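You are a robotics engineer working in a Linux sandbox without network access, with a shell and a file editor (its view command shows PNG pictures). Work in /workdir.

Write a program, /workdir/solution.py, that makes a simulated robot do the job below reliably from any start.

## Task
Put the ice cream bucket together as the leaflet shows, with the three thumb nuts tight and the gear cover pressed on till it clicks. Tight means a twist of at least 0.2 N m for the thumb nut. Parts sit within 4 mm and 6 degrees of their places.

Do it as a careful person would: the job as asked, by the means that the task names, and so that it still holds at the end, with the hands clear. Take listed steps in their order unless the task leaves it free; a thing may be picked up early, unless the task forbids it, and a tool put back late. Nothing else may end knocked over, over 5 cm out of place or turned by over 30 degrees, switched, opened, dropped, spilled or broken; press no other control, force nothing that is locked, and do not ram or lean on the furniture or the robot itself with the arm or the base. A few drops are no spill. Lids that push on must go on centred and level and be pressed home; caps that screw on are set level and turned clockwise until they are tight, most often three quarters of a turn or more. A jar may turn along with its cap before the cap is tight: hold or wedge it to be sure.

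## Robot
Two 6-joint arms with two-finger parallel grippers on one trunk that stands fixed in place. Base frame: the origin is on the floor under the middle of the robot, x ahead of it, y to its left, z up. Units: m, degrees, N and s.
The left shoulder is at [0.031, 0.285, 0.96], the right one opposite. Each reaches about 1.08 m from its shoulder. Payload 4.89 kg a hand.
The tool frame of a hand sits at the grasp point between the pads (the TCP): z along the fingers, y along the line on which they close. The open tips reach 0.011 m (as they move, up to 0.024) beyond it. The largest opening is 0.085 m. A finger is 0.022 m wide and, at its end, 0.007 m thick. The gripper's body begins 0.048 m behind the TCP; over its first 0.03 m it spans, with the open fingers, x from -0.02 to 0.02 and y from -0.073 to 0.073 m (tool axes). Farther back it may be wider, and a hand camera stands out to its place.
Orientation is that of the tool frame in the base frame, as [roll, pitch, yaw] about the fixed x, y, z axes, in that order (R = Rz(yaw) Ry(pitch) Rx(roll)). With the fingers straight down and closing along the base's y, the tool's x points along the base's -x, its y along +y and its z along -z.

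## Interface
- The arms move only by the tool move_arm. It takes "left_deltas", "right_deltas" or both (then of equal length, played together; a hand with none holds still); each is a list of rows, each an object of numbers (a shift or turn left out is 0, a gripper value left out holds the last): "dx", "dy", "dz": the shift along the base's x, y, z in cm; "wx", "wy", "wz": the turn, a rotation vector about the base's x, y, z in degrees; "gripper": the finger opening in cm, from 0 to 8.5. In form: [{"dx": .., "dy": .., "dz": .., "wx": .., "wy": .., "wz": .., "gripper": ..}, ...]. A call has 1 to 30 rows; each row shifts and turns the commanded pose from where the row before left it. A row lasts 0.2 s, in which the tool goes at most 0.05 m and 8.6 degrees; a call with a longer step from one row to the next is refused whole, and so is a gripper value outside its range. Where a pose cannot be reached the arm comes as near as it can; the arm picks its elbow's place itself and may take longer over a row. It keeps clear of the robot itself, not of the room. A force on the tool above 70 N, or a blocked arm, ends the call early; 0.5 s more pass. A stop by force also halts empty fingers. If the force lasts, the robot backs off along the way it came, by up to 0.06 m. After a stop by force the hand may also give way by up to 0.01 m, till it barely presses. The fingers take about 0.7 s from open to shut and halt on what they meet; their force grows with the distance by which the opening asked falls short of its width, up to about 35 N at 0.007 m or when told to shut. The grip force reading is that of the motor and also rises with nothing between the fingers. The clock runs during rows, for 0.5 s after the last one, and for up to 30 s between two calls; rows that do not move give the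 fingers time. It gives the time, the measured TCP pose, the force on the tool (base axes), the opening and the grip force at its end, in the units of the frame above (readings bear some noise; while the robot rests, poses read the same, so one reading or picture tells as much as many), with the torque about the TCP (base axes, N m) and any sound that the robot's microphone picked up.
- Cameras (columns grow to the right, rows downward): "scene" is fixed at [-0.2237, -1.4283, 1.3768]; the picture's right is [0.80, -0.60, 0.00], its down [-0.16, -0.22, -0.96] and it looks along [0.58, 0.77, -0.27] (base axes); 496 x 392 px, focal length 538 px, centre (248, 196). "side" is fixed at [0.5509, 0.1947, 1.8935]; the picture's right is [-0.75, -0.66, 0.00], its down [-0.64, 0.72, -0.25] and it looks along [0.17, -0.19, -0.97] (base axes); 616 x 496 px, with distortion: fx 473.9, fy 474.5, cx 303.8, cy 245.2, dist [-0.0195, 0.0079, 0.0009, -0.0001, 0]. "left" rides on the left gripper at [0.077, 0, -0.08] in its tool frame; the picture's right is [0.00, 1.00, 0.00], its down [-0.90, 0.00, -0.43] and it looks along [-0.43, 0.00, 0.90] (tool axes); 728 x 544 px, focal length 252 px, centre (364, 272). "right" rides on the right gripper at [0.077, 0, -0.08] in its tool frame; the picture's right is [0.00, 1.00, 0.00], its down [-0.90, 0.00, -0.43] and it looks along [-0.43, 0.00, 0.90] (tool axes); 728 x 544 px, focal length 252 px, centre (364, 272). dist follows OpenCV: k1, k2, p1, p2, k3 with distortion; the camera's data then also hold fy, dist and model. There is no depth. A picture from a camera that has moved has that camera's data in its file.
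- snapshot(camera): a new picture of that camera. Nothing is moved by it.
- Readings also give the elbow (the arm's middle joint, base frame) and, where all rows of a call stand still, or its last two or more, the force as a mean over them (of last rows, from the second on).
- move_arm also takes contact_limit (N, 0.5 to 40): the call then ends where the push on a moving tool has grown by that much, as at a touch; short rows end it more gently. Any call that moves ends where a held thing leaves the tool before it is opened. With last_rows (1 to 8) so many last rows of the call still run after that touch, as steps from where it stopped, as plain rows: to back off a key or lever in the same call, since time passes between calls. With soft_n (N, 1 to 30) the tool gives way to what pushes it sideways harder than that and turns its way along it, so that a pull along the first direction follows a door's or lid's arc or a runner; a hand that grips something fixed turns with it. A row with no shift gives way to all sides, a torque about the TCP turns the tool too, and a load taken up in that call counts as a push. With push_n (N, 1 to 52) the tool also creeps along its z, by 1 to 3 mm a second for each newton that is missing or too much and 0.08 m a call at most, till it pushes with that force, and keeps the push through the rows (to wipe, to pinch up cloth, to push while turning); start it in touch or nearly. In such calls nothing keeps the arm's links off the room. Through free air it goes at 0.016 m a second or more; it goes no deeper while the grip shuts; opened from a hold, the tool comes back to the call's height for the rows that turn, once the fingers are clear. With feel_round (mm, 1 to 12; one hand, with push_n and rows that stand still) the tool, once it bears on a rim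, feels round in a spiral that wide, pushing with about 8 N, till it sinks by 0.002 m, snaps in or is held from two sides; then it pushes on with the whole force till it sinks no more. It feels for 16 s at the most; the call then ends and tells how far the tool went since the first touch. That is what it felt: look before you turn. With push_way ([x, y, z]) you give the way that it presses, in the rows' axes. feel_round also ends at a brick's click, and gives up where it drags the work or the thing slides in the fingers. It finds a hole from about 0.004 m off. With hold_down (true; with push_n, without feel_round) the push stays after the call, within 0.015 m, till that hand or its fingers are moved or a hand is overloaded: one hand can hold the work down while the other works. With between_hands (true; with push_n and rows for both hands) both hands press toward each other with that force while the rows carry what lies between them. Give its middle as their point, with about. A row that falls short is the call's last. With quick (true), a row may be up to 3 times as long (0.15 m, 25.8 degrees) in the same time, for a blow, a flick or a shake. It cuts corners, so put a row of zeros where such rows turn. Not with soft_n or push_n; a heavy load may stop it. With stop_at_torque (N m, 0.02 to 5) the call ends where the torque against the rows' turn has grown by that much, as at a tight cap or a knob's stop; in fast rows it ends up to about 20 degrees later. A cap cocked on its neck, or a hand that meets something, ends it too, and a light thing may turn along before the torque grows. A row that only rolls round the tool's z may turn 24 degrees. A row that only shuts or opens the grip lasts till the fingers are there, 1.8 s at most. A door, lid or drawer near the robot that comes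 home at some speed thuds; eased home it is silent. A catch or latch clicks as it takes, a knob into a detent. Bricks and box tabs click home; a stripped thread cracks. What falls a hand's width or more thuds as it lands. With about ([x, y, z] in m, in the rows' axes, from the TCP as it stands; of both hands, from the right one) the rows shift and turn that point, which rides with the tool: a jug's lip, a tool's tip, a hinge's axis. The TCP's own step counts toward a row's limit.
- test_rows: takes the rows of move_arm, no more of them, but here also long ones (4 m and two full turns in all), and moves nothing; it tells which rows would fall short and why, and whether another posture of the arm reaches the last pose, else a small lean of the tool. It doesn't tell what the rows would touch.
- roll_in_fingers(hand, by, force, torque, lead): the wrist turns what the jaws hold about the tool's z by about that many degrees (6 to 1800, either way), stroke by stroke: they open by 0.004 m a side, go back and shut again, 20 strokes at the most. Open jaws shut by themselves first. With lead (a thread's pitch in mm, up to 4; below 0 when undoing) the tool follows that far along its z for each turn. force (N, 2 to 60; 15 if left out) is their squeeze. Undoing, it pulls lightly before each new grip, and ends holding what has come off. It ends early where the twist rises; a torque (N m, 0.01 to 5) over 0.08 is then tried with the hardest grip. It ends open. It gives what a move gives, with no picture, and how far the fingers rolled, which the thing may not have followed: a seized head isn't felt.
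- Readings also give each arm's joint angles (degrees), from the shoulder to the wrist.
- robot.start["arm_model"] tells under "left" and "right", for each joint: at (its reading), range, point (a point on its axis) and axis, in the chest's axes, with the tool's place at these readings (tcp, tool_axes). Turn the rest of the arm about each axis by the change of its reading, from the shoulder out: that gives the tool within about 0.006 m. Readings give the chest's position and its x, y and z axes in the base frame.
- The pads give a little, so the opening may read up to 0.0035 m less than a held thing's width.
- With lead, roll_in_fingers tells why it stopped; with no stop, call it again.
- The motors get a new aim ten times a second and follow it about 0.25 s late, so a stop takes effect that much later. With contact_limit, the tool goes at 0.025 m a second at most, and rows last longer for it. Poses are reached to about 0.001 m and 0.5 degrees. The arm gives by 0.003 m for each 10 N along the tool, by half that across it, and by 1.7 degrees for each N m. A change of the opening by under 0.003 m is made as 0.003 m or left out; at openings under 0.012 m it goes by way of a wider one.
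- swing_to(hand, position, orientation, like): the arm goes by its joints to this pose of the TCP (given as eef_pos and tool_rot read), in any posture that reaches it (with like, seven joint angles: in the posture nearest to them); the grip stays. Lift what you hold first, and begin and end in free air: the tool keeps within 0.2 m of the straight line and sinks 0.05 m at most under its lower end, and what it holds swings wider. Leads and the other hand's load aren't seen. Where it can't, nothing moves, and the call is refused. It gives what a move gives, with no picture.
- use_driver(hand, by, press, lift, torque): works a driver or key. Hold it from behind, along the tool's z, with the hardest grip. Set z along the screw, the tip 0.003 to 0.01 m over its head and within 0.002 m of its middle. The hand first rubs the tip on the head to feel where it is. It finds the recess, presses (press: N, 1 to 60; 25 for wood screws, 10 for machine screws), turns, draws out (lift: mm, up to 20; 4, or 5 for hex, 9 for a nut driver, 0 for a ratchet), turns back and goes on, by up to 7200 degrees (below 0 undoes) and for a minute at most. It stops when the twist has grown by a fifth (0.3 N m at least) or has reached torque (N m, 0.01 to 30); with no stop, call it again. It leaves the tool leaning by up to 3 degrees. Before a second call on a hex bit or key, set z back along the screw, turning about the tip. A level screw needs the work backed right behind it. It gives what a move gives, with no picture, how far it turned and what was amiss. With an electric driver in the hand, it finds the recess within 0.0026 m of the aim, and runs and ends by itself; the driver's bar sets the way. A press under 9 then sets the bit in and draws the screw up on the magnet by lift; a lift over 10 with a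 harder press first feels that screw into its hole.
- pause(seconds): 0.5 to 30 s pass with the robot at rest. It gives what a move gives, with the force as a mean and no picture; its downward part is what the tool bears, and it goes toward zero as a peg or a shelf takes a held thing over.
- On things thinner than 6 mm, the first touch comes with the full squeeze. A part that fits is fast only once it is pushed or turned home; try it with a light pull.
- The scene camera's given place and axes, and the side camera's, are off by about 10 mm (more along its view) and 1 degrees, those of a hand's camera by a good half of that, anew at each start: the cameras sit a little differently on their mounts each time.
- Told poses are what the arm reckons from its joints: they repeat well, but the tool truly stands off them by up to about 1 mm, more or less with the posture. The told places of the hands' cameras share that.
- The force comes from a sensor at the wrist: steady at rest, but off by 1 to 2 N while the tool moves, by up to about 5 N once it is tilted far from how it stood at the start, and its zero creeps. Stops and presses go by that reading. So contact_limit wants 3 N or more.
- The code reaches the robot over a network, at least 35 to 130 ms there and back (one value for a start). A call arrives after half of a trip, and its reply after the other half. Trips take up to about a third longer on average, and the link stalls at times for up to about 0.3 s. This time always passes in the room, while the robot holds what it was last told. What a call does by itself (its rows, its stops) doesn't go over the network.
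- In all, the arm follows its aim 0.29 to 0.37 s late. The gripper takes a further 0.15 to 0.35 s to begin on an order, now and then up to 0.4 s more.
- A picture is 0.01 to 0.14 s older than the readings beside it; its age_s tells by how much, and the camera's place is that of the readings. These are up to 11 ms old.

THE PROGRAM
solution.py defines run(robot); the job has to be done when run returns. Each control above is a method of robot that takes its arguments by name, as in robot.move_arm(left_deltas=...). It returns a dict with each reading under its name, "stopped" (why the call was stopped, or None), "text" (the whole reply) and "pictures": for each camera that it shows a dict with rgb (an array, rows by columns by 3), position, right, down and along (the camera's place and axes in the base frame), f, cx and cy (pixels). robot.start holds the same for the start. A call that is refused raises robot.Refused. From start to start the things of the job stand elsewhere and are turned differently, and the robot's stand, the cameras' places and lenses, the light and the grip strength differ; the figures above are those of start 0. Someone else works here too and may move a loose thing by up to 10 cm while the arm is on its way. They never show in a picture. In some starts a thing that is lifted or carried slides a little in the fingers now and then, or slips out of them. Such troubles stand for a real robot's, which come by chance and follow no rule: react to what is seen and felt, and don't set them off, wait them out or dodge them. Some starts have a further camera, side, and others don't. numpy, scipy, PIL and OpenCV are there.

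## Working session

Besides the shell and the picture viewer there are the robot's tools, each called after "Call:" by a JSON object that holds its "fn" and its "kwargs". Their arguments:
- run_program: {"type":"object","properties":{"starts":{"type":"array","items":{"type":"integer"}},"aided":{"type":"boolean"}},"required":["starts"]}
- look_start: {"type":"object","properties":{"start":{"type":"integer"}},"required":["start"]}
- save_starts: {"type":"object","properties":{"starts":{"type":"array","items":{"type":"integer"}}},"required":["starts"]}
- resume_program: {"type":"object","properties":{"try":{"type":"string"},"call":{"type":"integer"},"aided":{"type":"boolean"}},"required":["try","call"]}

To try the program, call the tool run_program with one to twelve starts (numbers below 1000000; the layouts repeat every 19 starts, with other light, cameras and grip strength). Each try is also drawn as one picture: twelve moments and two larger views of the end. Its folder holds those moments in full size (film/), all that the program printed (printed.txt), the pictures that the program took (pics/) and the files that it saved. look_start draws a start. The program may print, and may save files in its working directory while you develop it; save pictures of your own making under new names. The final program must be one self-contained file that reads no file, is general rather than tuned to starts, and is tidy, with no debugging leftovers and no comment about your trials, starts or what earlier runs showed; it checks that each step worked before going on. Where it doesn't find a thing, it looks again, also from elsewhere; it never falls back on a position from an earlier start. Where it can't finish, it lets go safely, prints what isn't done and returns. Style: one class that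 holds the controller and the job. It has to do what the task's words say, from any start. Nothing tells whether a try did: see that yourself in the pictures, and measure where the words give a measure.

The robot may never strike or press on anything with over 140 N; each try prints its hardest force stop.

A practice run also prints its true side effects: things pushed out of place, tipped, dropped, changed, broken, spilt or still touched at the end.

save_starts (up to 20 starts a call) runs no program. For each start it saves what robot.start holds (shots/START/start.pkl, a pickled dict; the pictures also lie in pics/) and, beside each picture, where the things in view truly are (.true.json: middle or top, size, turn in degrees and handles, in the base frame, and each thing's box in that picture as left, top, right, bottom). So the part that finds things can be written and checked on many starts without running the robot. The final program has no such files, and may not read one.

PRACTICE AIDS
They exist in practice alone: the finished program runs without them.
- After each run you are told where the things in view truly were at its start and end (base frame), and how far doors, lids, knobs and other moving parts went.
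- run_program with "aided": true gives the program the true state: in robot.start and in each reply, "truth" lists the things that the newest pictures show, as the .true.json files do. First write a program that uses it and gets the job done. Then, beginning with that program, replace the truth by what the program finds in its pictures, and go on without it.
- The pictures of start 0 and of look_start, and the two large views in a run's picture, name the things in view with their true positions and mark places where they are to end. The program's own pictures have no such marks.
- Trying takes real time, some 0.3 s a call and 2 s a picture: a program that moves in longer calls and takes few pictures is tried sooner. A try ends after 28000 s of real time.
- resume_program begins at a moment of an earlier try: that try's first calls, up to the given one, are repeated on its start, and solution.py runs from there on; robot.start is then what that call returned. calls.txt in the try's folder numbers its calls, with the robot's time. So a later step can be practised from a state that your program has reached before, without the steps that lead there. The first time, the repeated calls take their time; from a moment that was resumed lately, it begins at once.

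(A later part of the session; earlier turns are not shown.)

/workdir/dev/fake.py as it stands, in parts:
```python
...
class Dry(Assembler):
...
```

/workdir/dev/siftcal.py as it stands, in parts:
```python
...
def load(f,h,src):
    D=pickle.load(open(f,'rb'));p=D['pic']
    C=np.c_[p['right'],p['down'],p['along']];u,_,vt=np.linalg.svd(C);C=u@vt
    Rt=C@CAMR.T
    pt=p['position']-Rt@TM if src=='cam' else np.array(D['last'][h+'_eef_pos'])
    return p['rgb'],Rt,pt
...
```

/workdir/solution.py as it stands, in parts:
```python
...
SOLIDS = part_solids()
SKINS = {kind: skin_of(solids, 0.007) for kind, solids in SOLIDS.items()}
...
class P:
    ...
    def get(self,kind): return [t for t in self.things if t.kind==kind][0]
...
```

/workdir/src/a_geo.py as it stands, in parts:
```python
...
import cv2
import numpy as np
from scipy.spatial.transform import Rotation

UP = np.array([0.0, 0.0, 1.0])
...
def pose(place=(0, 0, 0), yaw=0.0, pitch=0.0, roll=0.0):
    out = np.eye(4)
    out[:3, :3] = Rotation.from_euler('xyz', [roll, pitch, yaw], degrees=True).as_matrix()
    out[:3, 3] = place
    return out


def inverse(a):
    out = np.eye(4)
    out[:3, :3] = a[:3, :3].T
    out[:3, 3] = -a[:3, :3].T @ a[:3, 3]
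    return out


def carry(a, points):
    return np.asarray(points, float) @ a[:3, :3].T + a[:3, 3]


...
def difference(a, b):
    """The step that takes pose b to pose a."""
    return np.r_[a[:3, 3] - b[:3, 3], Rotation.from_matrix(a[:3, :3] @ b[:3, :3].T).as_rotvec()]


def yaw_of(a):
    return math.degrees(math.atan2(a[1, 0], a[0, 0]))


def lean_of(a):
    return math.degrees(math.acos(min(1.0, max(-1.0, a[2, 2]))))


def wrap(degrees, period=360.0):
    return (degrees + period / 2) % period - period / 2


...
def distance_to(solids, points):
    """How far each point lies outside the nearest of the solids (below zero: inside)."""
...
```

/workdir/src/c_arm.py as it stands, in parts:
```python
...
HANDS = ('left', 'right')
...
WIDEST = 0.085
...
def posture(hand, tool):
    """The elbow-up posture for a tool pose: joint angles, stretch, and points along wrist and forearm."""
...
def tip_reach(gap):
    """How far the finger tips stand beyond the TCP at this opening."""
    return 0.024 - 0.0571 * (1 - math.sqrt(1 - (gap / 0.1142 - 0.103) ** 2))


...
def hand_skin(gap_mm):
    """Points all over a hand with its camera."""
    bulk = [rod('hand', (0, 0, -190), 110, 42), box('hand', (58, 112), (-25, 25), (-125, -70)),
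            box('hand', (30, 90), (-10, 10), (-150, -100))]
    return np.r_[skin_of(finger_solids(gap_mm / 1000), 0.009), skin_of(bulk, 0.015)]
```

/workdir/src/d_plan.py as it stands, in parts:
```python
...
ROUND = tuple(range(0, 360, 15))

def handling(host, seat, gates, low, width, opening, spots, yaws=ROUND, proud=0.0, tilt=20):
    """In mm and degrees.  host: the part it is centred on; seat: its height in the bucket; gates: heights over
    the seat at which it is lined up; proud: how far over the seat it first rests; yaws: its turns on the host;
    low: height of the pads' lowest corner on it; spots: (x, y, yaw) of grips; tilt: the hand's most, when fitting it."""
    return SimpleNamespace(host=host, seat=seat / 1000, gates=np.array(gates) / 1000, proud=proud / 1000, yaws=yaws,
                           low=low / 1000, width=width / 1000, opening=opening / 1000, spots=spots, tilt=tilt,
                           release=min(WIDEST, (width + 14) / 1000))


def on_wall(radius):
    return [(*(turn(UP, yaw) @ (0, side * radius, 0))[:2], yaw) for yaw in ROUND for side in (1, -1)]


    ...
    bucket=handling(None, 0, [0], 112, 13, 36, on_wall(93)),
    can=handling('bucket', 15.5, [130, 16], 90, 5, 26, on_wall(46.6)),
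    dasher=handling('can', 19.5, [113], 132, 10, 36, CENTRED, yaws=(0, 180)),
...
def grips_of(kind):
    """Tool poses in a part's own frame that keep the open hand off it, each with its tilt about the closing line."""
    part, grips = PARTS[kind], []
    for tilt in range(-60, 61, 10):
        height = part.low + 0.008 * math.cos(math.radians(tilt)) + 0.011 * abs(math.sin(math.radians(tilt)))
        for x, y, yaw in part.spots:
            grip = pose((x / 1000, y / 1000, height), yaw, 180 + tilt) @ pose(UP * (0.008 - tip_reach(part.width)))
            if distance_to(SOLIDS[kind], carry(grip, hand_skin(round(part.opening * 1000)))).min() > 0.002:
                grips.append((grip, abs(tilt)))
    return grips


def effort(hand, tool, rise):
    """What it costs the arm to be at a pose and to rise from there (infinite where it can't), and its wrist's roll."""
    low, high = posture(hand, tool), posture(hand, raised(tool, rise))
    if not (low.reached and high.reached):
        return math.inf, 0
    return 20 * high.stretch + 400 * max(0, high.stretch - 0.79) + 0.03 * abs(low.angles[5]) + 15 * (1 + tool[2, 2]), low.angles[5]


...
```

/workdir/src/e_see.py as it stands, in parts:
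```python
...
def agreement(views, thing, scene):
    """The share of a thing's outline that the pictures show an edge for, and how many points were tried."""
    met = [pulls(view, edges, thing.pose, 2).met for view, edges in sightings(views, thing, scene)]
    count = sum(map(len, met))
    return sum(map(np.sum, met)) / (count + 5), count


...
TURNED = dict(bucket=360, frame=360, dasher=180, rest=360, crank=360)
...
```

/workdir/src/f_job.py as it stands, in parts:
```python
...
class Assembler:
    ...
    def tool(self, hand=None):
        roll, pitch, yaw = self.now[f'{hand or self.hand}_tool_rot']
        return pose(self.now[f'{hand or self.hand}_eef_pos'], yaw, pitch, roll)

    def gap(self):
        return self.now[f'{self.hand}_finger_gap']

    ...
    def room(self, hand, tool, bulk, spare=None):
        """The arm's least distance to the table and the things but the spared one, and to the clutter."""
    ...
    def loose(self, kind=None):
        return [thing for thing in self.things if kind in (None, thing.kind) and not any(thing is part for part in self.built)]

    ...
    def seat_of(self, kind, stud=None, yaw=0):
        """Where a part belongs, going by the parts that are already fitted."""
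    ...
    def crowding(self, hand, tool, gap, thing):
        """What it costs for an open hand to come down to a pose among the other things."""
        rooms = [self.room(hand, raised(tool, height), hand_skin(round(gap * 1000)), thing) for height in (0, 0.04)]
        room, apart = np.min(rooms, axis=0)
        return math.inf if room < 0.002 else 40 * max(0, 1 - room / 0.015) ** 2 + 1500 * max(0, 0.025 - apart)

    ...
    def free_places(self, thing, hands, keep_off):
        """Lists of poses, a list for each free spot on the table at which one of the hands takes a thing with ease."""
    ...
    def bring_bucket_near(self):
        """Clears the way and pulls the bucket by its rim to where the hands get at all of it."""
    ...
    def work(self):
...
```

```bash
cd /workdir && cat runs/011_start23/printed.txt | head -30; cat > dev/t4.py <<'E'
import sys
sys.argv=['x']
exec(open('/workdir/dev/fake.py').read())
TB=pickle.load(open('/tmp/tables.pkl','rb'))
D=Dry(23,TB[23]);D.bring_bucket_near()
can=D.loose('can')[0]
from collections import Counter
print(Counter(t for g,t in grips_of('can')))
for g,t in grips_of('can'):
    e=effort('right',can.pose@g,0.05)
    if e[0]<math.inf: print(t,round(e[0]),(can.pose@g)[:3,2],D.crowding('right',can.pose@g,0.026,can),D.room('right',can.pose@g,hand_skin(26),can))
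print(len(D.free_places(can,['right'],np.zeros((0,3)))),[p[0][:2,3] for p in D.free_places(can,['right'],np.zeros((0,3)))[:40]])
E
python dev/t4.py
```

```text
PLAN can [ 1.127 -0.313] right tilt -50 0.01 23
RES can 0.0067 0.0067 dz 0.1 moved [-8. -1.  0.] 0
PLAN dasher [ 0.913 -0.191] right tilt 0 0.01 184
RES dasher 0.0101 0.0101 dz 0.4 moved [0. 0. 0.] 0
PLAN lid [ 0.843 -0.476] right tilt 0 0.01 247
RES lid 0.0305 0.0305 dz 0.6 moved [1. 1. 0.] 0
PLAN crank [ 0.7418 -0.1831] right tilt 0 0.01 104
RES crank 0.0087 0.0084 dz 0.2 moved [1. 0. 0.] 0
PLAN cover [ 0.926 -0.294] right tilt 0 0.01 189
RES cover 0.0711 0.0711 dz -0.0 moved [1. 0. 0.] 0
PLAN frame [0.8235 0.3065] left tilt 0 0.01 45
RES frame 0.0745 0.0745 dz 0.2 moved [0. 2. 0.] 0
PLAN gear [0.679 0.518] left tilt 0 0.01 292
RES gear 0.0204 0.0204 dz 0.1 moved [0. 0. 0.] 0
PLAN nut [0.698 0.035] left tilt -10 0.01 511
RES nut 0.0277 0.0277 dz -0.1 moved [1. 1. 0.] 0
Counter({40: 96, 30: 96, 20: 96, 10: 96, 0: 48})
28 [array([ 0.7, -0.5]), array([ 0.7 , -0.53]), array([ 0.72, -0.58]), array([ 0.7 , -0.48]), array([ 0.7 , -0.55]), array([ 0.7 , -0.58]), array([ 0.7 , -0.45]), array([ 0.82, -0.35]), array([ 0.72, -0.55]), array([ 0.92, -0.58]), array([ 0.8 , -0.35]), array([ 0.75, -0.58]), array([ 0.82, -0.33]), array([ 0.82, -0.3 ]), array([ 0.72, -0.43]), array([ 0.77, -0.38]), array([ 0.82, -0.28]), array([ 0.72, -0.53]), array([ 0.8 , -0.33]), array([ 0.75, -0.4 ]), array([ 0.72, -0.45]), array([ 0.72, -0.5 ]), array([ 0.77, -0.58]), array([ 0.72, -0.48]), array([ 0.75, -0.55]), array([ 0.7 , -0.43]), array([ 0.72, -0.05]), array([ 0.75, -0.38])]
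```

```bash
cd /workdir && python - <<'E'
s=open('src/d_plan.py').read()
s=s.replace("""def handling(host, seat, gates, low, width, opening, spots, yaws=ROUND, proud=0.0, tilt=20):""","""def handling(host, seat, gates, low, width, opening, spots, yaws=ROUND, proud=0.0, tilt=20, leeway=0):""")
s=s.replace("""    low: height of the pads' lowest corner on it; spots: (x, y, yaw) of grips; tilt: the hand's most, when fitting it.\"\"\"""","""    low: height of the pads' lowest corner on it, or by leeway more; spots: (x, y, yaw) of grips; tilt: the
    hand's most, when fitting it.\"\"\"""")
s=s.replace("release=min(WIDEST, (width + 14) / 1000))","leeway=leeway / 1000, release=min(WIDEST, (width + 14) / 1000))")
s=s.replace("90, 5, 26, on_wall(46.6)),","90, 5, 26, on_wall(46.6), leeway=8),")
s=s.replace("""            grip = pose((x / 1000, y / 1000, height), yaw, 180 + tilt) @ pose(UP * (0.008 - tip_reach(part.width)))
            if distance_to(SOLIDS[kind], carry(grip, hand_skin(round(part.opening * 1000)))).min() > 0.002:
                grips.append((grip, abs(tilt)))
""","""            for extra in sorted({0, part.leeway}):
                grip = pose((x / 1000, y / 1000, height + extra), yaw, 180 + tilt) @ pose(UP * (0.008 - tip_reach(part.width)))
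                if distance_to(SOLIDS[kind], carry(grip, hand_skin(round(part.opening * 1000)))).min() > 0.002:
                    grips.append((grip, abs(tilt)))
                    break
""")
open('src/d_plan.py','w').write(s)
E
python dev/t4.py | head -20; python dev/fake.py 23
```

```text
Counter({50: 96, 40: 96, 30: 96, 20: 96, 10: 96, 0: 48})
50 25 [ 0.72 -0.25 -0.64] 0 (0.04, np.float64(0.12546123564243317))
50 24 [ 0.76 -0.05 -0.64] 0 (0.04, np.float64(0.11200001835823059))
50 24 [ 0.75  0.15 -0.64] 0 (0.04, np.float64(0.16800007224082947))
50 28 [ 0.75  0.15 -0.64] 0 (0.04, np.float64(0.09988373517990112))
50 23 [ 0.69  0.34 -0.64] 0 (np.float64(0.038750063661601185), np.float64(0.1559922993183136))
50 26 [ 0.58  0.5  -0.64] 0 (0.04, np.float64(0.1454923003911972))
50 33 [ 0.75  0.15 -0.64] 0 (0.04, np.float64(0.09988373517990112))
50 27 [ 0.69  0.34 -0.64] 0 (0.04, np.float64(0.1559922993183136))
50 30 [ 0.58  0.5  -0.64] 0 (0.04, np.float64(0.1454923003911972))
50 30 [ 0.72 -0.25 -0.64] 0 (0.04, np.float64(0.12546123564243317))
28 [array([ 0.7, -0.5]), array([ 0.7 , -0.53]), array([ 0.72, -0.58]), array([ 0.7 , -0.48]), array([ 0.7 , -0.55]), array([ 0.7 , -0.58]), array([ 0.7 , -0.45]), array([ 0.82, -0.35]), array([ 0.72, -0.55]), array([ 0.92, -0.58]), array([ 0.8 , -0.35]), array([ 0.75, -0.58]), array([ 0.82, -0.33]), array([ 0.82, -0.3 ]), array([ 0.72, -0.43]), array([ 0.77, -0.38]), array([ 0.82, -0.28]), array([ 0.72, -0.53]), array([ 0.8 , -0.33]), array([ 0.75, -0.4 ]), array([ 0.72, -0.45]), array([ 0.72, -0.5 ]), array([ 0.77, -0.58]), array([ 0.72, -0.48]), array([ 0.75, -0.55]), array([ 0.7 , -0.43]), array([ 0.72, -0.05]), array([ 0.75, -0.38])]
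23 11s rows 2031 nut:l0/25 >(0.68 0.18) nut:l0/26 >(0.68 0.13) nut:l0/33 >(0.73 0.18) bucket:r0/32 pull(-0.12 -0.08)->(0.73 -0.05) can:r50/86 >(0.70 -0.50) can:r0/32 dasher:r0/38 lid:r0/29 frame:l0/33 nut:l0/34 nut:r0/37 nut:l0/31 gear:l0/38 crank:r0/31 (5 views) cover:r0/32
```

```bash
cd /workdir && cat > dev/debug.py <<'E'


# ---- development only
import pickle, time as _time, traceback
NAMES={'ice cream bucket':'bucket','cream can':'can','dasher':'dasher','can lid':'lid','gear frame':'frame','crown gear':'gear','bucket crank':'crank','gear cover':'cover','thumb nut':'nut','crank rest':'rest'}
MID={'bucket':(-0.013,0,0.0875),'can':(0,0,0.0575),'dasher':(0,0,0.0825),'lid':(0,0,0.0145),'frame':(-0.0045,0,0.023),'gear':(0,0,0.011),'cover':(0,0,0.033),'nut':(0,0,0.0085),'rest':(0,0,0.052),'crank':(0.1025,0,-0.0325)}
np.set_printoptions(precision=1,suppress=True,linewidth=250)
class Spy:
    def __init__(s,robot,owner): s._r=robot;s._o=owner;s.n=0;s.start=robot.start;s.Refused=robot.Refused;s.truth=None
    def __getattr__(s,k):
        f=getattr(s._r,k)
        def g(**a):
            s.n+=1
            r=f(**a)
            if r.get('truth'): s.truth=r['truth']
            return r
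        return g
class Debug(Assembler):
    def __init__(s,robot):
        s.logf=open('log.txt','w');s.depth=0;s.views=[]
        Assembler.__init__(s,Spy(robot,s))
    def log(s,*a): print(f'{s.robot.n:4d} {s.now["time"]:6.1f} cpu{_time.process_time():4.0f}',' '*s.depth+' '.join(map(str,a)),file=s.logf,flush=True)
    def err(s,t):
        tr=s.robot.truth
        if isinstance(tr,dict): tr=tr.get('things')
        c=[x for x in tr or [] if NAMES.get(x['name'])==t.kind]
        if not c: return ''
        m=carry(t.pose,MID[t.kind]);x=min(c,key=lambda x:np.linalg.norm(m-x['centre']))
        y=f" dyaw {wrap(yaw_of(t.pose)-x['yaw'],TURNED.get(t.kind,360)):.1f}" if t.kind in TURNED or t.kind=='cover' else ''
        return f"{t.kind} err {1000*(m-x['centre'])}{y} lean {lean_of(t.pose):.1f}/{x['tilt']}"
    def call(s,control,**a):
        try: r=Assembler.call(s,control,**a)
        finally:
            h=s.hand;n=len(a.get(h+'_deltas',[]))
            s.log(control,h[0],n,{k:v for k,v in a.items() if not k.endswith('deltas')} or '',1000*s.tool()[:3,3],f'gap {1000*s.gap():.1f} F',np.array(s.now[h+'_contact_force']),s.now.get('stopped') or '',*[l for l in s.now.get('text','').splitlines() if l.startswith(('heard','note','felt')) or 'short' in l])
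        return r
    def view(s):
        v=Assembler.view(s);v.n=s.robot.n;s.views.append((v.n,v.hand,v.tool,v.gap,v.focal,v.centre,s.robot.truth,[(t.kind,t.pose.copy()) for t in s.things],s.load and s.load.thing.kind));return v
    def fit_load(s,view):
        b=s.load.pose.copy()
        try: Assembler.fit_load(s,view)
        finally:
            d=difference(s.load.pose,b);s.log('LOAD %.2f/%d'%agreement([view],s.load.thing,s.things),'moved',1000*d[:3],np.degrees(d[3:]),s.err(s.load.thing))
    def fit_assembly(s,view):
        b=s.built[0].pose.copy()
        try: Assembler.fit_assembly(s,view)
        finally:
            d=difference(s.built[0].pose,b);s.log('ASM',' '.join('%s %.2f/%d'%(t.kind[:3],*agreement([view],t,s.things)) for t in s.built),'moved',1000*d[:3],np.degrees(d[3:]),s.err(s.built[0]))
    def check(s,view,thing,needed):
        b=thing.pose.copy()
        try: Assembler.check(s,view,thing,needed)
        finally:
            if needed or not np.allclose(b,thing.pose): s.log('CHECK %.2f/%d'%agreement([view],thing,s.things),needed,'moved',1000*difference(thing.pose,b)[:3],s.err(thing))
    def take_stock(s):
        Assembler.take_stock(s)
        for t in s.things: s.log('FOUND',t.kind,1000*t.pose[:3,3],round(yaw_of(t.pose)),s.err(t))
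        for h in HANDS:
            d=difference(s.lenses[h].mount,s.lenses[h].told);s.log('MOUNT',h,1000*d[:3],np.degrees(d[3:]))
    def dump(s,name):
        pickle.dump(dict(n=s.robot.n,**{k:getattr(s,k) for k in ('lenses','hand','load','things','built','table')}),open(name+'.pkl','wb'))
        pickle.dump(s.views,open('views.pkl','wb'))
    def install(s,kind,stud):
        s.dump('state%d'%len(s.built));Assembler.install(s,kind,stud)
    def confirm(s,thing,stud,proud=0.0):
        try: Assembler.confirm(s,thing,stud,proud)
        finally:
            d=difference(thing.pose,s.seat_of(thing.kind,stud));s.log('SITS',1000*d[:3],np.degrees(d[3:]),s.err(thing))
def _trace(name):
    f=getattr(Debug,name)
    def g(s,*a,**k):
        s.log('>',name,*[x.kind if hasattr(x,'kind') else f'{x.thing.kind} {x.hand} tilt {180-lean_of(x.thing.pose@x.grip):.0f} cost {x.cost:.0f}' if hasattr(x,'thing') else x for x in a if not callable(x) and not isinstance(x,(list,np.ndarray))]);s.depth+=1
        try: return f(s,*a,**k)
        except (Mishap,Impasse) as e:
            if not getattr(e,'told',0): s.log('!!',type(e).__name__,e);e.told=1
            raise
        finally: s.depth-=1
    setattr(Debug,name,g)
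for _n in 'take_stock bring_bucket_near pull_bucket shift_aside take lift set_down let_go insert line_up sink tighten press_home confirm find_again find_slot free_hand put_away search_near fit park'.split(): _trace(_n)
_print=print
def print(*a,**k):
    if k or not str(a[0]).endswith(' fitted') or 'not' in str(a[0]): _print(*a,**k)
def run(robot):
    d=Debug(robot)
    try: d.work()
    except Exception: _print(traceback.format_exc()[-900:])
    d.dump('end');_print('built',len(d.built),'t',round(d.now['time']),'cpu',round(_time.process_time()),'calls',d.robot.n)
E
cat > dev/build.sh <<'E'
#!/bin/bash
cd /workdir; cat src/a_geo.py src/b_parts.py src/c_arm.py src/d_plan.py src/e_see.py src/f_job.py "$@" > solution.py; python -c "import ast;ast.parse(open('solution.py').read())"; wc -l solution.py
E
chmod +x dev/build.sh; dev/build.sh dev/debug.py; python - <<'E'
import pickle,glob
D=pickle.load(open('/workdir/runs/011_start23/can_a.pkl','rb'));print(type(D['truth']),str(D['truth'])[:600]);print(D['last'].keys())
E
```

```text
1637 solution.py
<class 'list'> [{'name': 'ice cream bucket', 'centre': [0.861, 0.031, 0.827], 'size': [0.226, 0.248, 0.175], 'yaw': 176.0, 'tilt': 0, 'foot_top_z': [0.74, 0.915]}, {'name': 'cream can', 'centre': [1.127, -0.313, 0.797], 'size': [0.097, 0.097, 0.115], 'yaw': -169.0, 'tilt': 0, 'foot_top_z': [0.74, 0.855]}, {'name': 'dasher', 'centre': [0.913, -0.191, 0.822], 'size': [0.088, 0.088, 0.165], 'yaw': 0.0, 'tilt': 0, 'foot_top_z': [0.74, 0.905]}, {'name': 'can lid', 'centre': [0.843, -0.476, 0.754], 'size': [0.106, 0.106, 0.029], 'yaw': -16.0, 'tilt': 0, 'foot_top_z': [0.74, 0.769]}, {'name': 'gear frame', 'centre'
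dict_keys(['stopped', 'text', 'time', 'left_eef_pos', 'left_tool_rot', 'left_contact_force', 'left_torque', 'left_finger_gap', 'left_gripper_force', 'left_joint angles', 'left_elbow', 'right_eef_pos', 'right_tool_rot', 'right_contact_force', 'right_torque', 'right_finger_gap', 'right_gripper_force', 'right_joint angles', 'right_elbow', 'chest position', 'chest axes', 'truth', 'arm_model', 'left_mean force', 'right_mean force', "right joints allow a turn about the tool's z of", "left joints allow a turn about the tool's z of", 'taken'])
```

Call:
{"fn": "run_program", "kwargs": {"starts": [14,3,4,13], "aided": true}}

```text
start 14: the program ran to its end; ended at 191 s after 93 calls; force stops 0; side effects: none; picture: runs/012_start14/film.png
truly, at the start (base frame, m): ice cream bucket middle [0.748, -0.033, 0.827], turned 1.0 degrees; cream can middle [0.975, -0.158, 0.797], turned -17.0 degrees; dasher middle [0.796, -0.234, 0.822], turned -20.0 degrees; can lid middle [0.97, -0.367, 0.754], turned -145.0 degrees; gear frame middle [0.835, 0.291, 0.763], turned -98.0 degrees; crown gear middle [0.642, 0.418, 0.751], turned 103.0 degrees; bucket crank middle [0.634, -0.409, 0.802], turned -117.0 degrees; gear cover middle [0.781, -0.391, 0.773], turned 1.0 degrees; thumb nut middle [0.609, 0.282, 0.748], turned -61.0 degrees; thumb nut middle [0.961, 0.03, 0.748], turned 115.0 degrees; thumb nut middle [0.63, 0.194, 0.748], turned 80.0 degrees; crank rest middle [0.649, -0.381, 0.792], turned -117.0 degrees
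truly, at the end (base frame, m): ice cream bucket middle [0.748, -0.033, 0.827], turned 1.0 degrees; cream can middle [0.649, -0.199, 0.797], turned 14.0 degrees; dasher middle [0.796, -0.234, 0.822], turned -20.0 degrees; can lid middle [0.97, -0.367, 0.754], turned -145.0 degrees; gear frame middle [0.835, 0.291, 0.763], turned -98.0 degrees; crown gear middle [0.642, 0.418, 0.751], turned 103.0 degrees; bucket crank middle [0.634, -0.409, 0.802], turned -117.0 degrees; gear cover middle [0.781, -0.391, 0.773], turned 1.0 degrees; thumb nut middle [0.609, 0.282, 0.748], turned -61.0 degrees; thumb nut middle [0.961, 0.03, 0.748], turned 115.0 degrees; thumb nut middle [0.63, 0.194, 0.748], turned 80.0 degrees; crank rest middle [0.649, -0.381, 0.792], turned -117.0 degrees
the can does not show in the fingers as it should; trying again
the can does not show in the fingers as it should
the can is not where it was; trying again
the can is not where it was; trying again
there is no clear way for the arm; looking again
there is no clear way for the arm; looking again
there is no clear way for the arm; looking again
the hand does not get back to the can. Not done: can, dasher, lid, frame, nut, nut, nut, gear, crank, cover
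there is no clear way for the arm; the hand stays where it is
built 1 t 191 cpu 34 calls 93

start 3: the program ran to its end; ended at 180 s after 92 calls; force stops 0; side effects: churn dasher is still touched; picture: runs/012_start3/film.png
truly, at the start (base frame, m): ice cream bucket middle [0.77, -0.097, 0.827], turned -28.0 degrees; cream can middle [1.056, -0.253, 0.797], turned 118.0 degrees; dasher middle [1.026, -0.104, 0.822], turned -92.0 degrees; can lid middle [0.923, -0.47, 0.754], turned 105.0 degrees; gear frame middle [0.915, 0.258, 0.763], turned -93.0 degrees; crown gear middle [0.718, 0.353, 0.751], turned -148.0 degrees; bucket crank middle [0.792, -0.38, 0.766], turned -88.0 degrees; gear cover middle [0.75, -0.577, 0.773], turned -42.0 degrees; thumb nut middle [0.752, 0.136, 0.748], turned 81.0 degrees; thumb nut middle [0.706, 0.189, 0.748], turned 17.0 degrees; thumb nut middle [0.657, 0.19, 0.748], turned -172.0 degrees; crank rest middle [0.703, -0.411, 0.792], turned -90.0 degrees
truly, at the end (base frame, m): ice cream bucket middle [0.733, -0.058, 0.827], turned -27.0 degrees; cream can middle [0.924, -0.276, 0.797], turned 121.0 degrees; dasher middle [0.874, -0.601, 0.863], turned -122.0 degrees; can lid middle [0.923, -0.47, 0.754], turned 105.0 degrees; gear frame middle [0.915, 0.258, 0.763], turned -93.0 degrees; crown gear middle [0.718, 0.353, 0.751], turned -148.0 degrees; bucket crank middle [0.792, -0.38, 0.766], turned -88.0 degrees; gear cover middle [0.75, -0.577, 0.773], turned -42.0 degrees; thumb nut middle [0.752, 0.136, 0.748], turned 81.0 degrees; thumb nut middle [0.706, 0.189, 0.748], turned 17.0 degrees; thumb nut middle [0.657, 0.19, 0.748], turned -172.0 degrees; crank rest middle [0.703, -0.411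, 0.792], turned -90.0 degrees; coarse salt box middle [1.238, -0.58, 0.82], turned -100.0 degrees
the can does not show in the fingers as it should; trying again
the can does not show in the fingers as it should
the fingers did not close on the can; trying again
^^^^^^^^^^^^^^^^^^^^^^^^^^^^^^^^
  File "solution.py", line 660, in refit
    adjust(views, [group], scene, widths)
    ~~~~~~^^^^^^^^^^^^^^^^^^^^^^^^^^^^^^^
  File "solution.py", line 635, in adjust
    priors = [(group.weights, difference(group.before, group.things[0].pose)) for group in bodies]
                              ~~~~~~~~~~^^^^^^^^^^^^^^^^^^^^^^^^^^^^^^^^^^^^
  File "solution.py", line 48, in difference
    return np.r_[a[:3, 3] - b[:3, 3], Rotation.from_matrix(a[:3, :3] @ b[:3, :3].T).as_rotvec()]
                                      ~~~~~~~~~~~~~~~~~~~~^^^^^^^^^^^^^^^^^^^^^^^^^
  File "scipy/spatial/transform/_rotation.pyx", line 1143, in scipy.spatial.transform._rotation.Rotation.from_matrix
ValueError: Non-positive determinant (left-handed or null coordinate frame) in rotation matrix 0: [[5.2e+07 8.8e+07 1.7e+06]
 [8.8e+07 1.5e+08 2.8e+06]
 [1.6e+06 2.6e+06 5.1e+04]].

built 1 t 180 cpu 33 calls 92

start 4: the program ran to its end; ended at 185 s after 104 calls; force stops 0; side effects: churn nut0 is still touched; picture: runs/012_start4/film.png
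truly, at the start (base frame, m): ice cream bucket middle [0.861, 0.031, 0.827], turned 176.0 degrees; cream can middle [1.127, -0.313, 0.797], turned -169.0 degrees; dasher middle [0.913, -0.191, 0.822], turned 0.0 degrees; can lid middle [0.843, -0.476, 0.754], turned -16.0 degrees; gear frame middle [0.823, 0.311, 0.763], turned -84.0 degrees; crown gear middle [0.679, 0.518, 0.751], turned -121.0 degrees; bucket crank middle [0.705, -0.279, 0.802], turned -111.0 degrees; gear cover middle [0.926, -0.294, 0.773], turned -167.0 degrees; thumb nut middle [0.698, 0.035, 0.748], turned -179.0 degrees; thumb nut middle [0.678, 0.095, 0.748], turned -45.0 degrees; thumb nut middle [0.659, -0.06, 0.748], turned -179.0 degrees; crank rest middle [0.716, -0.25, 0.792], turned -111.0 degrees
truly, at the end (base frame, m): ice cream bucket middle [0.861, 0.031, 0.827], turned 176.0 degrees; cream can middle [1.127, -0.313, 0.797], turned -169.0 degrees; dasher middle [0.913, -0.191, 0.822], turned 0.0 degrees; can lid middle [0.843, -0.476, 0.754], turned -16.0 degrees; gear frame middle [0.823, 0.311, 0.763], turned -84.0 degrees; crown gear middle [0.679, 0.518, 0.751], turned -121.0 degrees; bucket crank middle [0.705, -0.279, 0.802], turned -111.0 degrees; gear cover middle [0.926, -0.294, 0.773], turned -167.0 degrees; thumb nut middle [0.698, 0.034, 0.798], turned -179.0 degrees; thumb nut middle [0.678, 0.095, 0.748], turned -45.0 degrees; thumb nut middle [0.702, -0.145, 0.748], turned 173.0 degrees; crank rest middle [0.716, -0.25, 0.792], turned -111.0 degrees
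the nut is not where it was; trying again
the hand met something on its way to the nut; trying again
the nut is not where it was; trying again
the hand met something on its way to the nut; trying again
the hand met something on its way to the nut; trying again
the hand met something on its way to the nut; trying again
^^^^^^^^^^^^^^^^^^^^^^^
  File "solution.py", line 660, in refit
    adjust(views, [group], scene, widths)
    ~~~~~~^^^^^^^^^^^^^^^^^^^^^^^^^^^^^^^
  File "solution.py", line 635, in adjust
    priors = [(group.weights, difference(group.before, group.things[0].pose)) for group in bodies]
                              ~~~~~~~~~~^^^^^^^^^^^^^^^^^^^^^^^^^^^^^^^^^^^^
  File "solution.py", line 48, in difference
    return np.r_[a[:3, 3] - b[:3, 3], Rotation.from_matrix(a[:3, :3] @ b[:3, :3].T).as_rotvec()]
                                      ~~~~~~~~~~~~~~~~~~~~^^^^^^^^^^^^^^^^^^^^^^^^^
  File "scipy/spatial/transform/_rotation.pyx", line 1143, in scipy.spatial.transform._rotation.Rotation.from_matrix
ValueError: Non-positive determinant (left-handed or null coordinate frame) in rotation matrix 0: [[ 1.4e+49 -1.1e+49  6.3e+49]
 [-1.1e+49  9.0e+48 -5.0e+49]
 [ 6.3e+49 -5.0e+49  2.7e+50]].

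built 1 t 185 cpu 34 calls 104

start 13: the program ran to its end; ended at 131 s after 67 calls; force stops 0; side effects: none; picture: runs/012_start13/film.png
truly, at the start (base frame, m): ice cream bucket middle [0.725, 0.021, 0.827], turned -86.0 degrees; cream can middle [0.949, -0.032, 0.797], turned -71.0 degrees; dasher middle [0.69, -0.182, 0.822], turned 60.0 degrees; can lid middle [1.046, -0.258, 0.754], turned 66.0 degrees; gear frame middle [0.809, 0.3, 0.763], turned 84.0 degrees; crown gear middle [0.63, 0.381, 0.751], turned 83.0 degrees; bucket crank middle [0.638, -0.354, 0.802], turned -105.0 degrees; gear cover middle [0.835, -0.31, 0.773], turned 120.0 degrees; thumb nut middle [0.891, 0.117, 0.748], turned -65.0 degrees; thumb nut middle [0.6, 0.308, 0.748], turned -6.0 degrees; thumb nut middle [0.615, 0.515, 0.748], turned -23.0 degrees; crank rest middle [0.646, -0.324, 0.792], turned -105.0 degrees
truly, at the end (base frame, m): ice cream bucket middle [0.688, 0.025, 0.827], turned -83.0 degrees; cream can middle [0.85, -0.126, 0.797], turned -76.0 degrees; dasher middle [0.69, -0.182, 0.822], turned 60.0 degrees; can lid middle [1.046, -0.258, 0.754], turned 66.0 degrees; gear frame middle [0.809, 0.3, 0.763], turned 84.0 degrees; crown gear middle [0.63, 0.381, 0.751], turned 83.0 degrees; bucket crank middle [0.638, -0.354, 0.802], turned -105.0 degrees; gear cover middle [0.835, -0.31, 0.773], turned 120.0 degrees; thumb nut middle [0.891, 0.117, 0.748], turned -65.0 degrees; thumb nut middle [0.6, 0.308, 0.748], turned -6.0 degrees; thumb nut middle [0.615, 0.515, 0.748], turned -23.0 degrees; crank rest middle [0.646, -0.324, 0.792], turned -105.0 degrees
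the can does not show in the fingers as it should; trying again
the can does not show in the fingers as it should
iew,thing,needed)
         ~~~~~~~~~~~~~~~^^^^^^^^^^^^^^^^^^^^^
  File "solution.py", line 1099, in check
    adjust([view], [group], others, widths)
    ~~~~~~^^^^^^^^^^^^^^^^^^^^^^^^^^^^^^^^^
  File "solution.py", line 635, in adjust
    priors = [(group.weights, difference(group.before, group.things[0].pose)) for group in bodies]
                              ~~~~~~~~~~^^^^^^^^^^^^^^^^^^^^^^^^^^^^^^^^^^^^
  File "solution.py", line 48, in difference
    return np.r_[a[:3, 3] - b[:3, 3], Rotation.from_matrix(a[:3, :3] @ b[:3, :3].T).as_rotvec()]
                                      ~~~~~~~~~~~~~~~~~~~~^^^^^^^^^^^^^^^^^^^^^^^^^
  File "scipy/spatial/transform/_rotation.pyx", line 1143, in scipy.spatial.transform._rotation.Rotation.from_matrix
ValueError: Non-positive determinant (left-handed or null coordinate frame) in rotation matrix 0: [[ 0. -0. -0.]
 [-0.  0.  0.]
 [-0.  0.  0.]].

built 1 t 131 cpu 31 calls 67
```

```bash
cd /workdir && python - <<'E'
s=open('src/a_geo.py').read()
a=s.index('def inverse(a):');b=s.index('def carry(')
s=s[:a]+s[b:]
s=s.replace("import numpy as np\n","import numpy as np\nfrom numpy.linalg import inv as inverse\n")
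open('src/a_geo.py','w').write(s)
E
cut -c1-220 runs/012_start4/log.txt | sed -n '18,75p'
```

```text
  27   45.0 cpu   1  move_arm r 24  [ 760.7 -398.7 1030.7] gap 85.1 F [0.1 0.7 0. ] 
  29   47.7 cpu   1  move_arm r 10  [ 799.9 -250.1 1049. ] gap 85.1 F [-0.3 -0.4  0. ] 
  30   47.7 cpu  26  FOUND bucket [848.9  31.1 739.8] 176 bucket err [ 0.9 -0.7  0.3] dyaw 0.3 lean 0.0/0
  30   47.7 cpu  26  FOUND frame [823.3 305.7 740. ] -84 frame err [-0.2 -0.8 -0. ] dyaw 0.3 lean 0.0/0
  30   47.7 cpu  26  FOUND rest [ 715.4 -250.1  740. ] -111 rest err [-0.6 -0.1 -0. ] dyaw 0.4 lean 0.0/0
  30   47.7 cpu  26  FOUND can [1126.  -313.6  740. ] 0 can err [-1.  -0.6  0.5] lean 0.0/0
  30   47.7 cpu  26  FOUND lid [ 843.  -476.9  740. ] 0 lid err [ 0.  -0.9  0.5] lean 0.0/0
  30   47.7 cpu  26  FOUND cover [ 925.9 -294.3  740. ] 0 cover err [-0.1 -0.3 -0. ] dyaw 167.0 lean 0.0/0
  30   47.7 cpu  26  FOUND dasher [ 912.5 -191.9  739.8] 0 dasher err [-0.4 -0.9  0.3] dyaw 0.3 lean 0.0/0
  30   47.7 cpu  26  FOUND gear [679.3 518.3 740. ] 0 gear err [ 0.3  0.3 -0. ] lean 0.0/0
  30   47.7 cpu  26  FOUND nut [658.4 -60.2 740. ] 0 nut err [-0.6 -0.2  0.5] lean 0.0/0
  30   47.7 cpu  26  FOUND nut [698.2  34.2 740. ] 0 nut err [ 0.2 -0.8  0.5] lean 0.0/0
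  30   47.7 cpu  26  FOUND nut [678.   94.6 740. ] 0 nut err [-0.  -0.4  0.5] lean 0.0/0
  30   47.7 cpu  26  FOUND crank [ 741.3 -183.6  834. ] -111 crank err [-0.2 -0.4 -0.3] dyaw 0.2 lean 0.2/0
  30   47.7 cpu  26  MOUNT left [ 5.9  4.6 -6.7] [ 0.  -0.3  0.3]
  30   47.7 cpu  26  MOUNT right [ 6.8 -4.9 -9.5] [-0.2 -0.3 -0. ]
  30   47.7 cpu  26 > bring_bucket_near
  30   47.7 cpu  26  > shift_aside nut
  30   47.7 cpu  26   > take nut left tilt 0 cost 25
  30   47.7 cpu  26    > park
  31   78.2 cpu  26     move_arm r 22  [ 449.1 -499.7 1081. ] gap 85.1 F [0.2 0.5 0.2] 
  32   83.2 cpu  26    move_arm l 17  [658.2 -60.3 962.5] gap 46.4 F [ 0.3 -0.2  0. ] 
  33   83.2 cpu  26    CHECK 0.65/58 True moved [ 0.2 -0.2 -0. ] nut err [-0.4 -0.4  0.5] lean 0.0/0
  34   85.1 cpu  26    move_arm l 6  [658.1 -60.  817.8] gap 46.4 F [ 0.1 -0.3  0.2] 
  35   85.1 cpu  27    > search_near nut
  35   85.1 cpu  27    CHECK 0.83/66 True moved [39.8 94.6  0. ] nut err [ 0.3 -0.8  0.5] lean 0.0/0
  35   85.1 cpu  27    !! Mishap the nut is not where it was
  35   85.1 cpu  27   > free_hand
  35   85.1 cpu  27    > let_go
  36   87.3 cpu  27     move_arm l 1  [658.1 -60.  817.8] gap 60.4 F [ 0.7 -0.3  0.3] 
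  37   89.0 cpu  27     move_arm l 5  [658.4 -60.  862.8] gap 60.4 F [ 0.5 -0.3 -0.4] 
  37   89.0 cpu  27   > find_again nut
  38   91.1 cpu  27    move_arm l 7  [669.4  50.7 950.6] gap 85.1 F [ 0.3 -0.3 -0.2] 
  40   94.2 cpu  27    move_arm l 12  [673.6  11.5 950.9] gap 85.1 F [0.4 0.4 0.2] 
  41   94.2 cpu  27    > search_near nut
  41   94.2 cpu  27  > shift_aside nut
  41   94.2 cpu  28   > take nut left tilt 0 cost 31
  42   98.4 cpu  28    move_arm l 10  [698.7  33.6 961.1] gap 46.4 F [ 0.  -0.3 -0.3] 
  43   98.4 cpu  28    CHECK 0.72/59 True moved [-0.2 -0.  -0. ] nut err [ 0.1 -0.8  0.5] lean 0.0/0
  44  100.6 cpu  28    move_arm l 7  [698.3  34.3 818.6] gap 46.4 F [ 0.3 -0.2  0.2] 
  45  100.6 cpu  28    CHECK 0.87/66 True moved [ 0.4 -0.2 -0. ] nut err [ 0.4 -1.   0.5] lean 0.0/0
  46  102.7 cpu  28    move_arm l 12 {'contact_limit': 6} [698.3  34.3 796.8] gap 46.4 F [ 0.4 -0.9  0.6] stopped in row 7 (left hand): the force on the tool changed by as much as was asked; the commanded pose now lies o
  46  102.7 cpu  28    !! Mishap the hand met something on its way to the nut
  46  102.7 cpu  28   > free_hand
  46  102.7 cpu  28    > let_go
  47  103.9 cpu  28     move_arm l 1  [698.3  34.3 796.8] gap 60.4 F [ 0.2 -0.4  0.1] 
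  48  105.6 cpu  28     move_arm l 5  [698.   34.4 841.6] gap 60.4 F [ 0.4 -0.2 -0.4] 
  48  105.6 cpu  28   > find_again nut
  49  107.2 cpu  28    move_arm l 5  [666.1  42.2 950.8] gap 85.1 F [ 0.5 -0.6  0.3] 
  51  110.2 cpu  28    move_arm l 11  [697.2  67.1 950.5] gap 85.1 F [ 0.1 -0.3  0.2] 
  52  110.2 cpu  28    > search_near nut
  52  110.2 cpu  28  > shift_aside nut
  52  110.2 cpu  29   > take nut left tilt 0 cost 31
  53  114.8 cpu  29    move_arm l 12  [696.9  34.8 961.6] gap 46.4 F [ 0.6  0.  -0.1] 
  54  114.8 cpu  29    CHECK 0.71/58 True moved [-0.4  0.1 -0. ] nut err [-0.1 -0.7  0.6] lean 0.0/0
  55  116.7 cpu  29    move_arm l 6  [698.7  33.8 819.1] gap 46.4 F [ 0.5 -0.6 -0.1] 
  56  116.7 cpu  29    > search_near nut
  56  116.7 cpu  29    CHECK 0.84/65 True moved [0.6 0.  0. ] nut err [ 0.6 -0.6  0.6] lean 0.0/0
```

```bash
cd /workdir && grep -a "contact_limit" runs/012_start4/log.txt | cut -c1-420; sed -n '44,48p' runs/012_start4/calls.txt | cut -c1-300; ls runs/012_start4 runs/012_start4/film; ls runs/012_start4/pics | tail -30 | tr '\n' ' '
```

```text
  46  102.7 cpu  28    move_arm l 12 {'contact_limit': 6} [698.3  34.3 796.8] gap 46.4 F [ 0.4 -0.9  0.6] stopped in row 7 (left hand): the force on the tool changed by as much as was asked; the commanded pose now lies on the row's line, as far along as the tool got
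  67  132.4 cpu  30    move_arm l 12 {'contact_limit': 6} [698.2  34.3 796.7] gap 46.4 F [0.1 0.1 0. ] stopped in row 7 (left hand): the force on the tool changed by as much as was asked; the commanded pose now lies on the row's line, as far along as the tool got
  78  148.0 cpu  31    move_arm l 12 {'contact_limit': 6} [698.9  33.9 796.8] gap 46.4 F [ 1.1 -0.2 -0.1] stopped in row 7 (left hand): the force on the tool changed by as much as was asked; the commanded pose now lies on the row's line, as far along as the tool got
  89  163.9 cpu  33    move_arm l 12 {'contact_limit': 6} [698.4  33.9 796.7] gap 46.4 F [ 0.2 -0.1 -0.3] stopped in row 8 (left hand): the force on the tool changed by as much as was asked; the commanded pose now lies on the row's line, as far along as the tool got
 100  181.2 cpu  34    move_arm l 11 {'contact_limit': 6} [695.   35.6 777.9] gap 46.4 F [0.3 0.  0.6] 
44 100.6 s move_arm
45 100.6 s snapshot
46 102.7 s move_arm
47 103.9 s move_arm
48 105.6 s move_arm
runs/012_start4:
calls.txt
end.pkl
film
film.png
log.txt
pics
printed.txt
solution.py
views.pkl

runs/012_start4/film:
00_0s.png
01_14s.png
02_27s.png
03_39s.png
04_78s.png
05_91s.png
06_104s.png
07_117s.png
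08_132s.png
09_148s.png
10_169s.png
11_185s.png
081_left.json 081_left.png 087_left.json 087_left.png 090_left.json 090_left.png 092_left.json 092_left.png 094_left.json 094_left.png 100_left.json 100_left.png 102_left.json 102_left.png 105_left.json 105_left.png 107_left.json 107_left.png 113_left.json 113_left.png 115_left.json 115_left.png 117_left.json 117_left.png 120_left.json 120_left.png 122_left.json 122_left.png 125_left.json 125_left.png 
```

```bash
cd /workdir && for s in 14 13 3; do echo == $s; grep -a -v "FOUND\|move_arm . [0-9]*  " runs/012_start$s/log.txt | cut -c1-200 | head -28; done
```

```text
== 14
   0    0.0 cpu   0 > take_stock
   0    0.0 cpu   0  > park
  15   23.6 cpu   1  > park
  30   51.1 cpu  26  MOUNT left [-3.8  0.5 -1.1] [ 0.2 -0.5 -0.1]
  30   51.1 cpu  26  MOUNT right [ 6.9 -0.1 -1.3] [-0.3  0.1  0.3]
  30   51.1 cpu  26 > bring_bucket_near
  30   51.1 cpu  26 > fit can None
  30   51.1 cpu  27  > take can right tilt 10 cost 54
  32   83.0 cpu  27   CHECK 0.84/311 True moved [-0.3  0.1  0. ] can err [-0.4 -0.2  0.5] lean 0.0/0
  34   85.0 cpu  27   CHECK 0.73/289 True moved [ 0.1 -0.3 -0. ] can err [-0.3 -0.5  0.4] lean 0.0/0
  35   88.5 cpu  27   move_arm r 12 {'contact_limit': 6} [ 949.4 -197.4  854.6] gap 26.4 F [ 0.7  0.  -0.6] 
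  36   88.5 cpu  27   CHECK 0.80/255 True moved [ 0.2 -0.1  0.1] can err [-0.1 -0.5  0.6] lean 0.1/0
  37   90.4 cpu  27  > lift 0.05
  39   92.3 cpu  27   LOAD 0.94/213 moved [-0.6  0.3 -0.4] [-0.5 -0.2  0.2] can err [ 0.8 -0.9 -0. ] lean 2.0/1
  39   92.3 cpu  27  > insert None 15
  41   96.0 cpu  27   LOAD 0.03/225 moved [0. 0. 0.] [-0. -0.  0.] can err [ 0.3 -0.3 -6. ] lean 27.7/0
  41   96.0 cpu  27   !! Mishap the can does not show in the fingers as it should
  41   96.0 cpu  27 > free_hand
  41   96.0 cpu  27  > put_away
  42   98.5 cpu  27   move_arm r 7 {'contact_limit': 12} [ 746.1  -77.2 1054.7] gap 4.4 F [ 0.3  0.  -3. ] 
  42   98.5 cpu  28   > set_down
  44  101.6 cpu  28    LOAD 0.04/225 moved [0. 0. 0.] [-0. -0.  0.] can err [ 0.1  0.3 -6.4] lean 27.7/1
  44  101.6 cpu  28    !! Mishap the can does not show in the fingers as it should
  45  105.0 cpu  28  move_arm r 30 {'contact_limit': 4} [ 648.1 -245.2  854.9] gap 4.4 F [ 0.4 -0.1 -1.4] stopped in row 12 (right hand): the force on the tool changed by as much as was asked; the com
  45  105.0 cpu  28  > let_go
  47  108.2 cpu  28 > find_again can
  51  113.3 cpu  28  > search_near can
  51  113.3 cpu  28 > fit can None
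== 13
   0    0.0 cpu   0 > take_stock
   0    0.0 cpu   0  > park
  15   22.8 cpu   1  > park
  30   48.3 cpu  25  MOUNT left [-0.7  1.1 -4.6] [ 0.3 -0.3 -0.5]
  30   48.3 cpu  25  MOUNT right [-0.6  1.   5.7] [1.2 0.3 0.6]
  30   48.3 cpu  25 > bring_bucket_near
  30   48.3 cpu  26  > pull_bucket
  30   48.3 cpu  27   > take bucket right tilt 0 cost 31
  32   77.7 cpu  28    ASM buc 0.82/664 moved [ 0.1  0.4 -0.1] [ 0.1  0.  -0. ] bucket err [-0.1  1.1  0.5] dyaw 0.3 lean 0.1/0
  34   79.3 cpu  28    ASM buc 0.77/570 moved [-0.1 -0.5 -0.1] [-0. -0. -0.] bucket err [-0.1  0.7  0.3] dyaw 0.3 lean 0.1/0
  35   82.5 cpu  28    move_arm r 12 {'contact_limit': 6} [634.8  26.6 876.3] gap 36.4 F [-0.4  0.1  0.6] 
  36   82.5 cpu  28    ASM buc 0.72/388 moved [0.1 0.2 0.2] [ 0.  -0.   0.2] bucket err [-0.2  0.9  0.5] dyaw 0.5 lean 0.2/0
  38   86.6 cpu  28   move_arm r 10 {'contact_limit': 25} [598.   25.8 876.8] gap 13.0 F [ 5.3 -1.1  1.2] 
  38   86.6 cpu  28   > let_go
  40   89.9 cpu  28   > find_again bucket
  44   94.7 cpu  28    > search_near bucket
  44   94.7 cpu  29 > fit can None
  44   94.7 cpu  30  > take can right tilt 20 cost 66
  46   99.1 cpu  30   CHECK 0.69/311 True moved [-0.1  0.2 -0. ] can err [-0.   0.9  0.7] lean 0.0/0
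  48  100.6 cpu  30   CHECK 0.72/292 True moved [ 0.4 -0.1 -0. ] can err [0.4 0.8 0.6] lean 0.0/0
  49  103.5 cpu  30   move_arm r 11 {'contact_limit': 6} [955.9 -77.6 855.5] gap 26.3 F [-0.6 -0.2 -0.2] 
  50  103.5 cpu  30   CHECK 0.72/253 True moved [ 0.1 -0.2 -0.1] can err [0.4 0.6 0.5] lean 0.1/0
  51  105.1 cpu  30  > lift 0.05
  53  106.9 cpu  30   LOAD 0.69/218 moved [ 1.4 -0.6 -0.7] [ 0.1  0.3 -0.1] can err [ 0.5  1.2 -0.3] lean 1.8/0
  53  106.9 cpu  30  > insert None 90
  55  110.4 cpu  30   LOAD 0.01/493 moved [0. 0. 0.] [-0.  0. -0.] can err [ 0.1 -0.1 -6.2] lean 27.2/1
  55  110.4 cpu  30   !! Mishap the can does not show in the fingers as it should
  55  110.4 cpu  30 > free_hand
== 3
   0    0.0 cpu   0 > take_stock
   0    0.0 cpu   0  > park
  15   23.5 cpu   1  > park
  30   49.8 cpu  25  MOUNT left [ 2.6  4.8 -3.3] [ 0.6 -0.3  0.1]
  30   49.8 cpu  25  MOUNT right [-3.  -1.4  9.4] [-0.1  0.1 -0.2]
  30   49.8 cpu  25 > bring_bucket_near
  30   49.8 cpu  26  > pull_bucket
  30   49.8 cpu  27   > take bucket right tilt 0 cost 32
  32   80.4 cpu  27    ASM buc 0.74/533 moved [-0.2 -0.1 -0.3] [ 0. -0. -0.] bucket err [-1.4  1.  -0. ] dyaw 0.3 lean 0.1/0
  34   82.1 cpu  28    ASM buc 0.75/478 moved [0.2 0.  0. ] [-0.  -0.   0.1] bucket err [-1.2  1.1 -0. ] dyaw 0.4 lean 0.1/0
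  35   85.3 cpu  28    move_arm r 12 {'contact_limit': 6} [730.3 -23.6 874.8] gap 35.5 F [-0.5  0.2  0.5] 
  36   85.3 cpu  28    ASM buc 0.67/364 moved [-0.1 -0.2 -0.1] [-0.1 -0.1 -0. ] bucket err [-1.4  0.9 -0.2] dyaw 0.4 lean 0.0/0
  38   90.4 cpu  28   move_arm r 13 {'contact_limit': 25} [692.8  14.6 875.9] gap 12.1 F [ 4.6 -5.2  1.4] 
  38   90.4 cpu  28   > let_go
  40   93.8 cpu  28   > find_again bucket
  44   98.6 cpu  28    > search_near bucket
  44   98.6 cpu  29 > fit can None
  44   98.6 cpu  29  > shift_aside can
  44   98.6 cpu  29   > take can right tilt 30 cost 63
  46  103.5 cpu  30    CHECK 0.70/312 True moved [ 0.4 -0.5 -0.1] can err [-0.3  0.6  0.3] lean 0.0/0
  48  105.2 cpu  30    CHECK 0.73/310 True moved [-0.2  0.2 -0.2] can err [-0.5  0.8  0.1] lean 0.0/0
  49  108.4 cpu  30    move_arm r 12 {'contact_limit': 6} [1048.  -298.8  855.8] gap 26.4 F [ 1.4 -0.9 -0.1] 
  50  108.4 cpu  30    CHECK 0.66/252 True moved [ 0.4  0.2 -0.3] can err [-0.1  1.  -0.2] lean 0.0/0
  51  110.1 cpu  30   > lift
  53  112.0 cpu  30    LOAD 0.80/223 moved [ 0.6  0.9 -1. ] [-0.6 -0.   0.8] can err [ 0.8  0.8 -0.9] lean 0.0/1
  53  112.0 cpu  30   > set_down
  55  115.8 cpu  30    LOAD 0.04/131 moved [0. 0. 0.] [-0. -0.  0.] can err [ 0.3  1.2 15.2] lean 0.0/0
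  55  115.8 cpu  30    !! Mishap the can does not show in the fingers as it should
```

```bash
cd /workdir && python - <<'E'
import sys;sys.argv=['x']
exec(open('/workdir/dev/fake.py').read())
V=pickle.load(open('runs/012_start4/views.pkl','rb'))
for n,h,T,g,f,c,tr,th,ld in V:
    if n in (45,66,77,88,99):
        print(n,T[:3,3]*1000,yaw_of(T),lean_of(T))
        b=[p for k,p in th if k=='bucket'][0]
        T2=T.copy();T2[2,3]=0.7968
        P=carry(T2,hand_skin(46));d=distance_to(SOLIDS['bucket'],carry(inverse(b),P));i=d.argmin();print('  ',d[i]*1000,hand_skin(46)[i]*1000, carry(inverse(T2),carry(b,SKINS['bucket']))[np.argsort(np.linalg.norm((carry(b,SKINS['bucket'])-T2[:3,3])[:,:2],axis=1))[:1]]*1000)
        B=posture(h,T2).balls;print('   balls',distance_to(SOLIDS['bucket'],carry(inverse(b),B))*1000)
E
```

```text
45 [698.3  34.3 818.6] 164.82197520471829 179.92940657707192
   9.276222930496777 [-41.57   5.98 -80.  ] [[-49.01  13.3  -82.48]]
   balls [167.4  120.71 187.52 217.1  213.9  218.8  277.51 335.95 393.27 450.91]
66 [697.9  34.7 819.5] 165.07701323957096 179.87743080491038
   9.528431689122485 [-41.57   5.98 -80.  ] [[-49.5   12.53 -82.55]]
   balls [167.42 120.77 187.63 217.29 214.32 219.29 278.02 336.59 393.9  451.53]
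77 [697.6  34.2 820.4] 164.96127310834504 179.9327612995435
   9.871333489774079 [-41.57   5.98 -80.  ] [[-49.6   13.42 -82.54]]
   balls [167.53 120.91 187.78 217.44 214.2  219.14 277.85 336.24 393.57 451.22]
88 [698.   34.  822.2] 165.13174745820234 179.81918028228918
   9.268324363957012 [-41.57   5.98 -80.  ] [[-49.03  13.21 -82.67]]
   balls [167.22 120.54 187.35 216.93 213.79 218.56 277.27 335.8  393.1  450.72]
99 [695.2  35.7 828. ] 150.07689808862594 170.2172507859497
   24.69400074295887 [-38.2   17.45 -80.  ] [[-60.73  25.68 -73.21]]
   balls [180.69 135.41 203.1  234.06 232.38 243.16 300.25 357.77 415.58 473.58]
```

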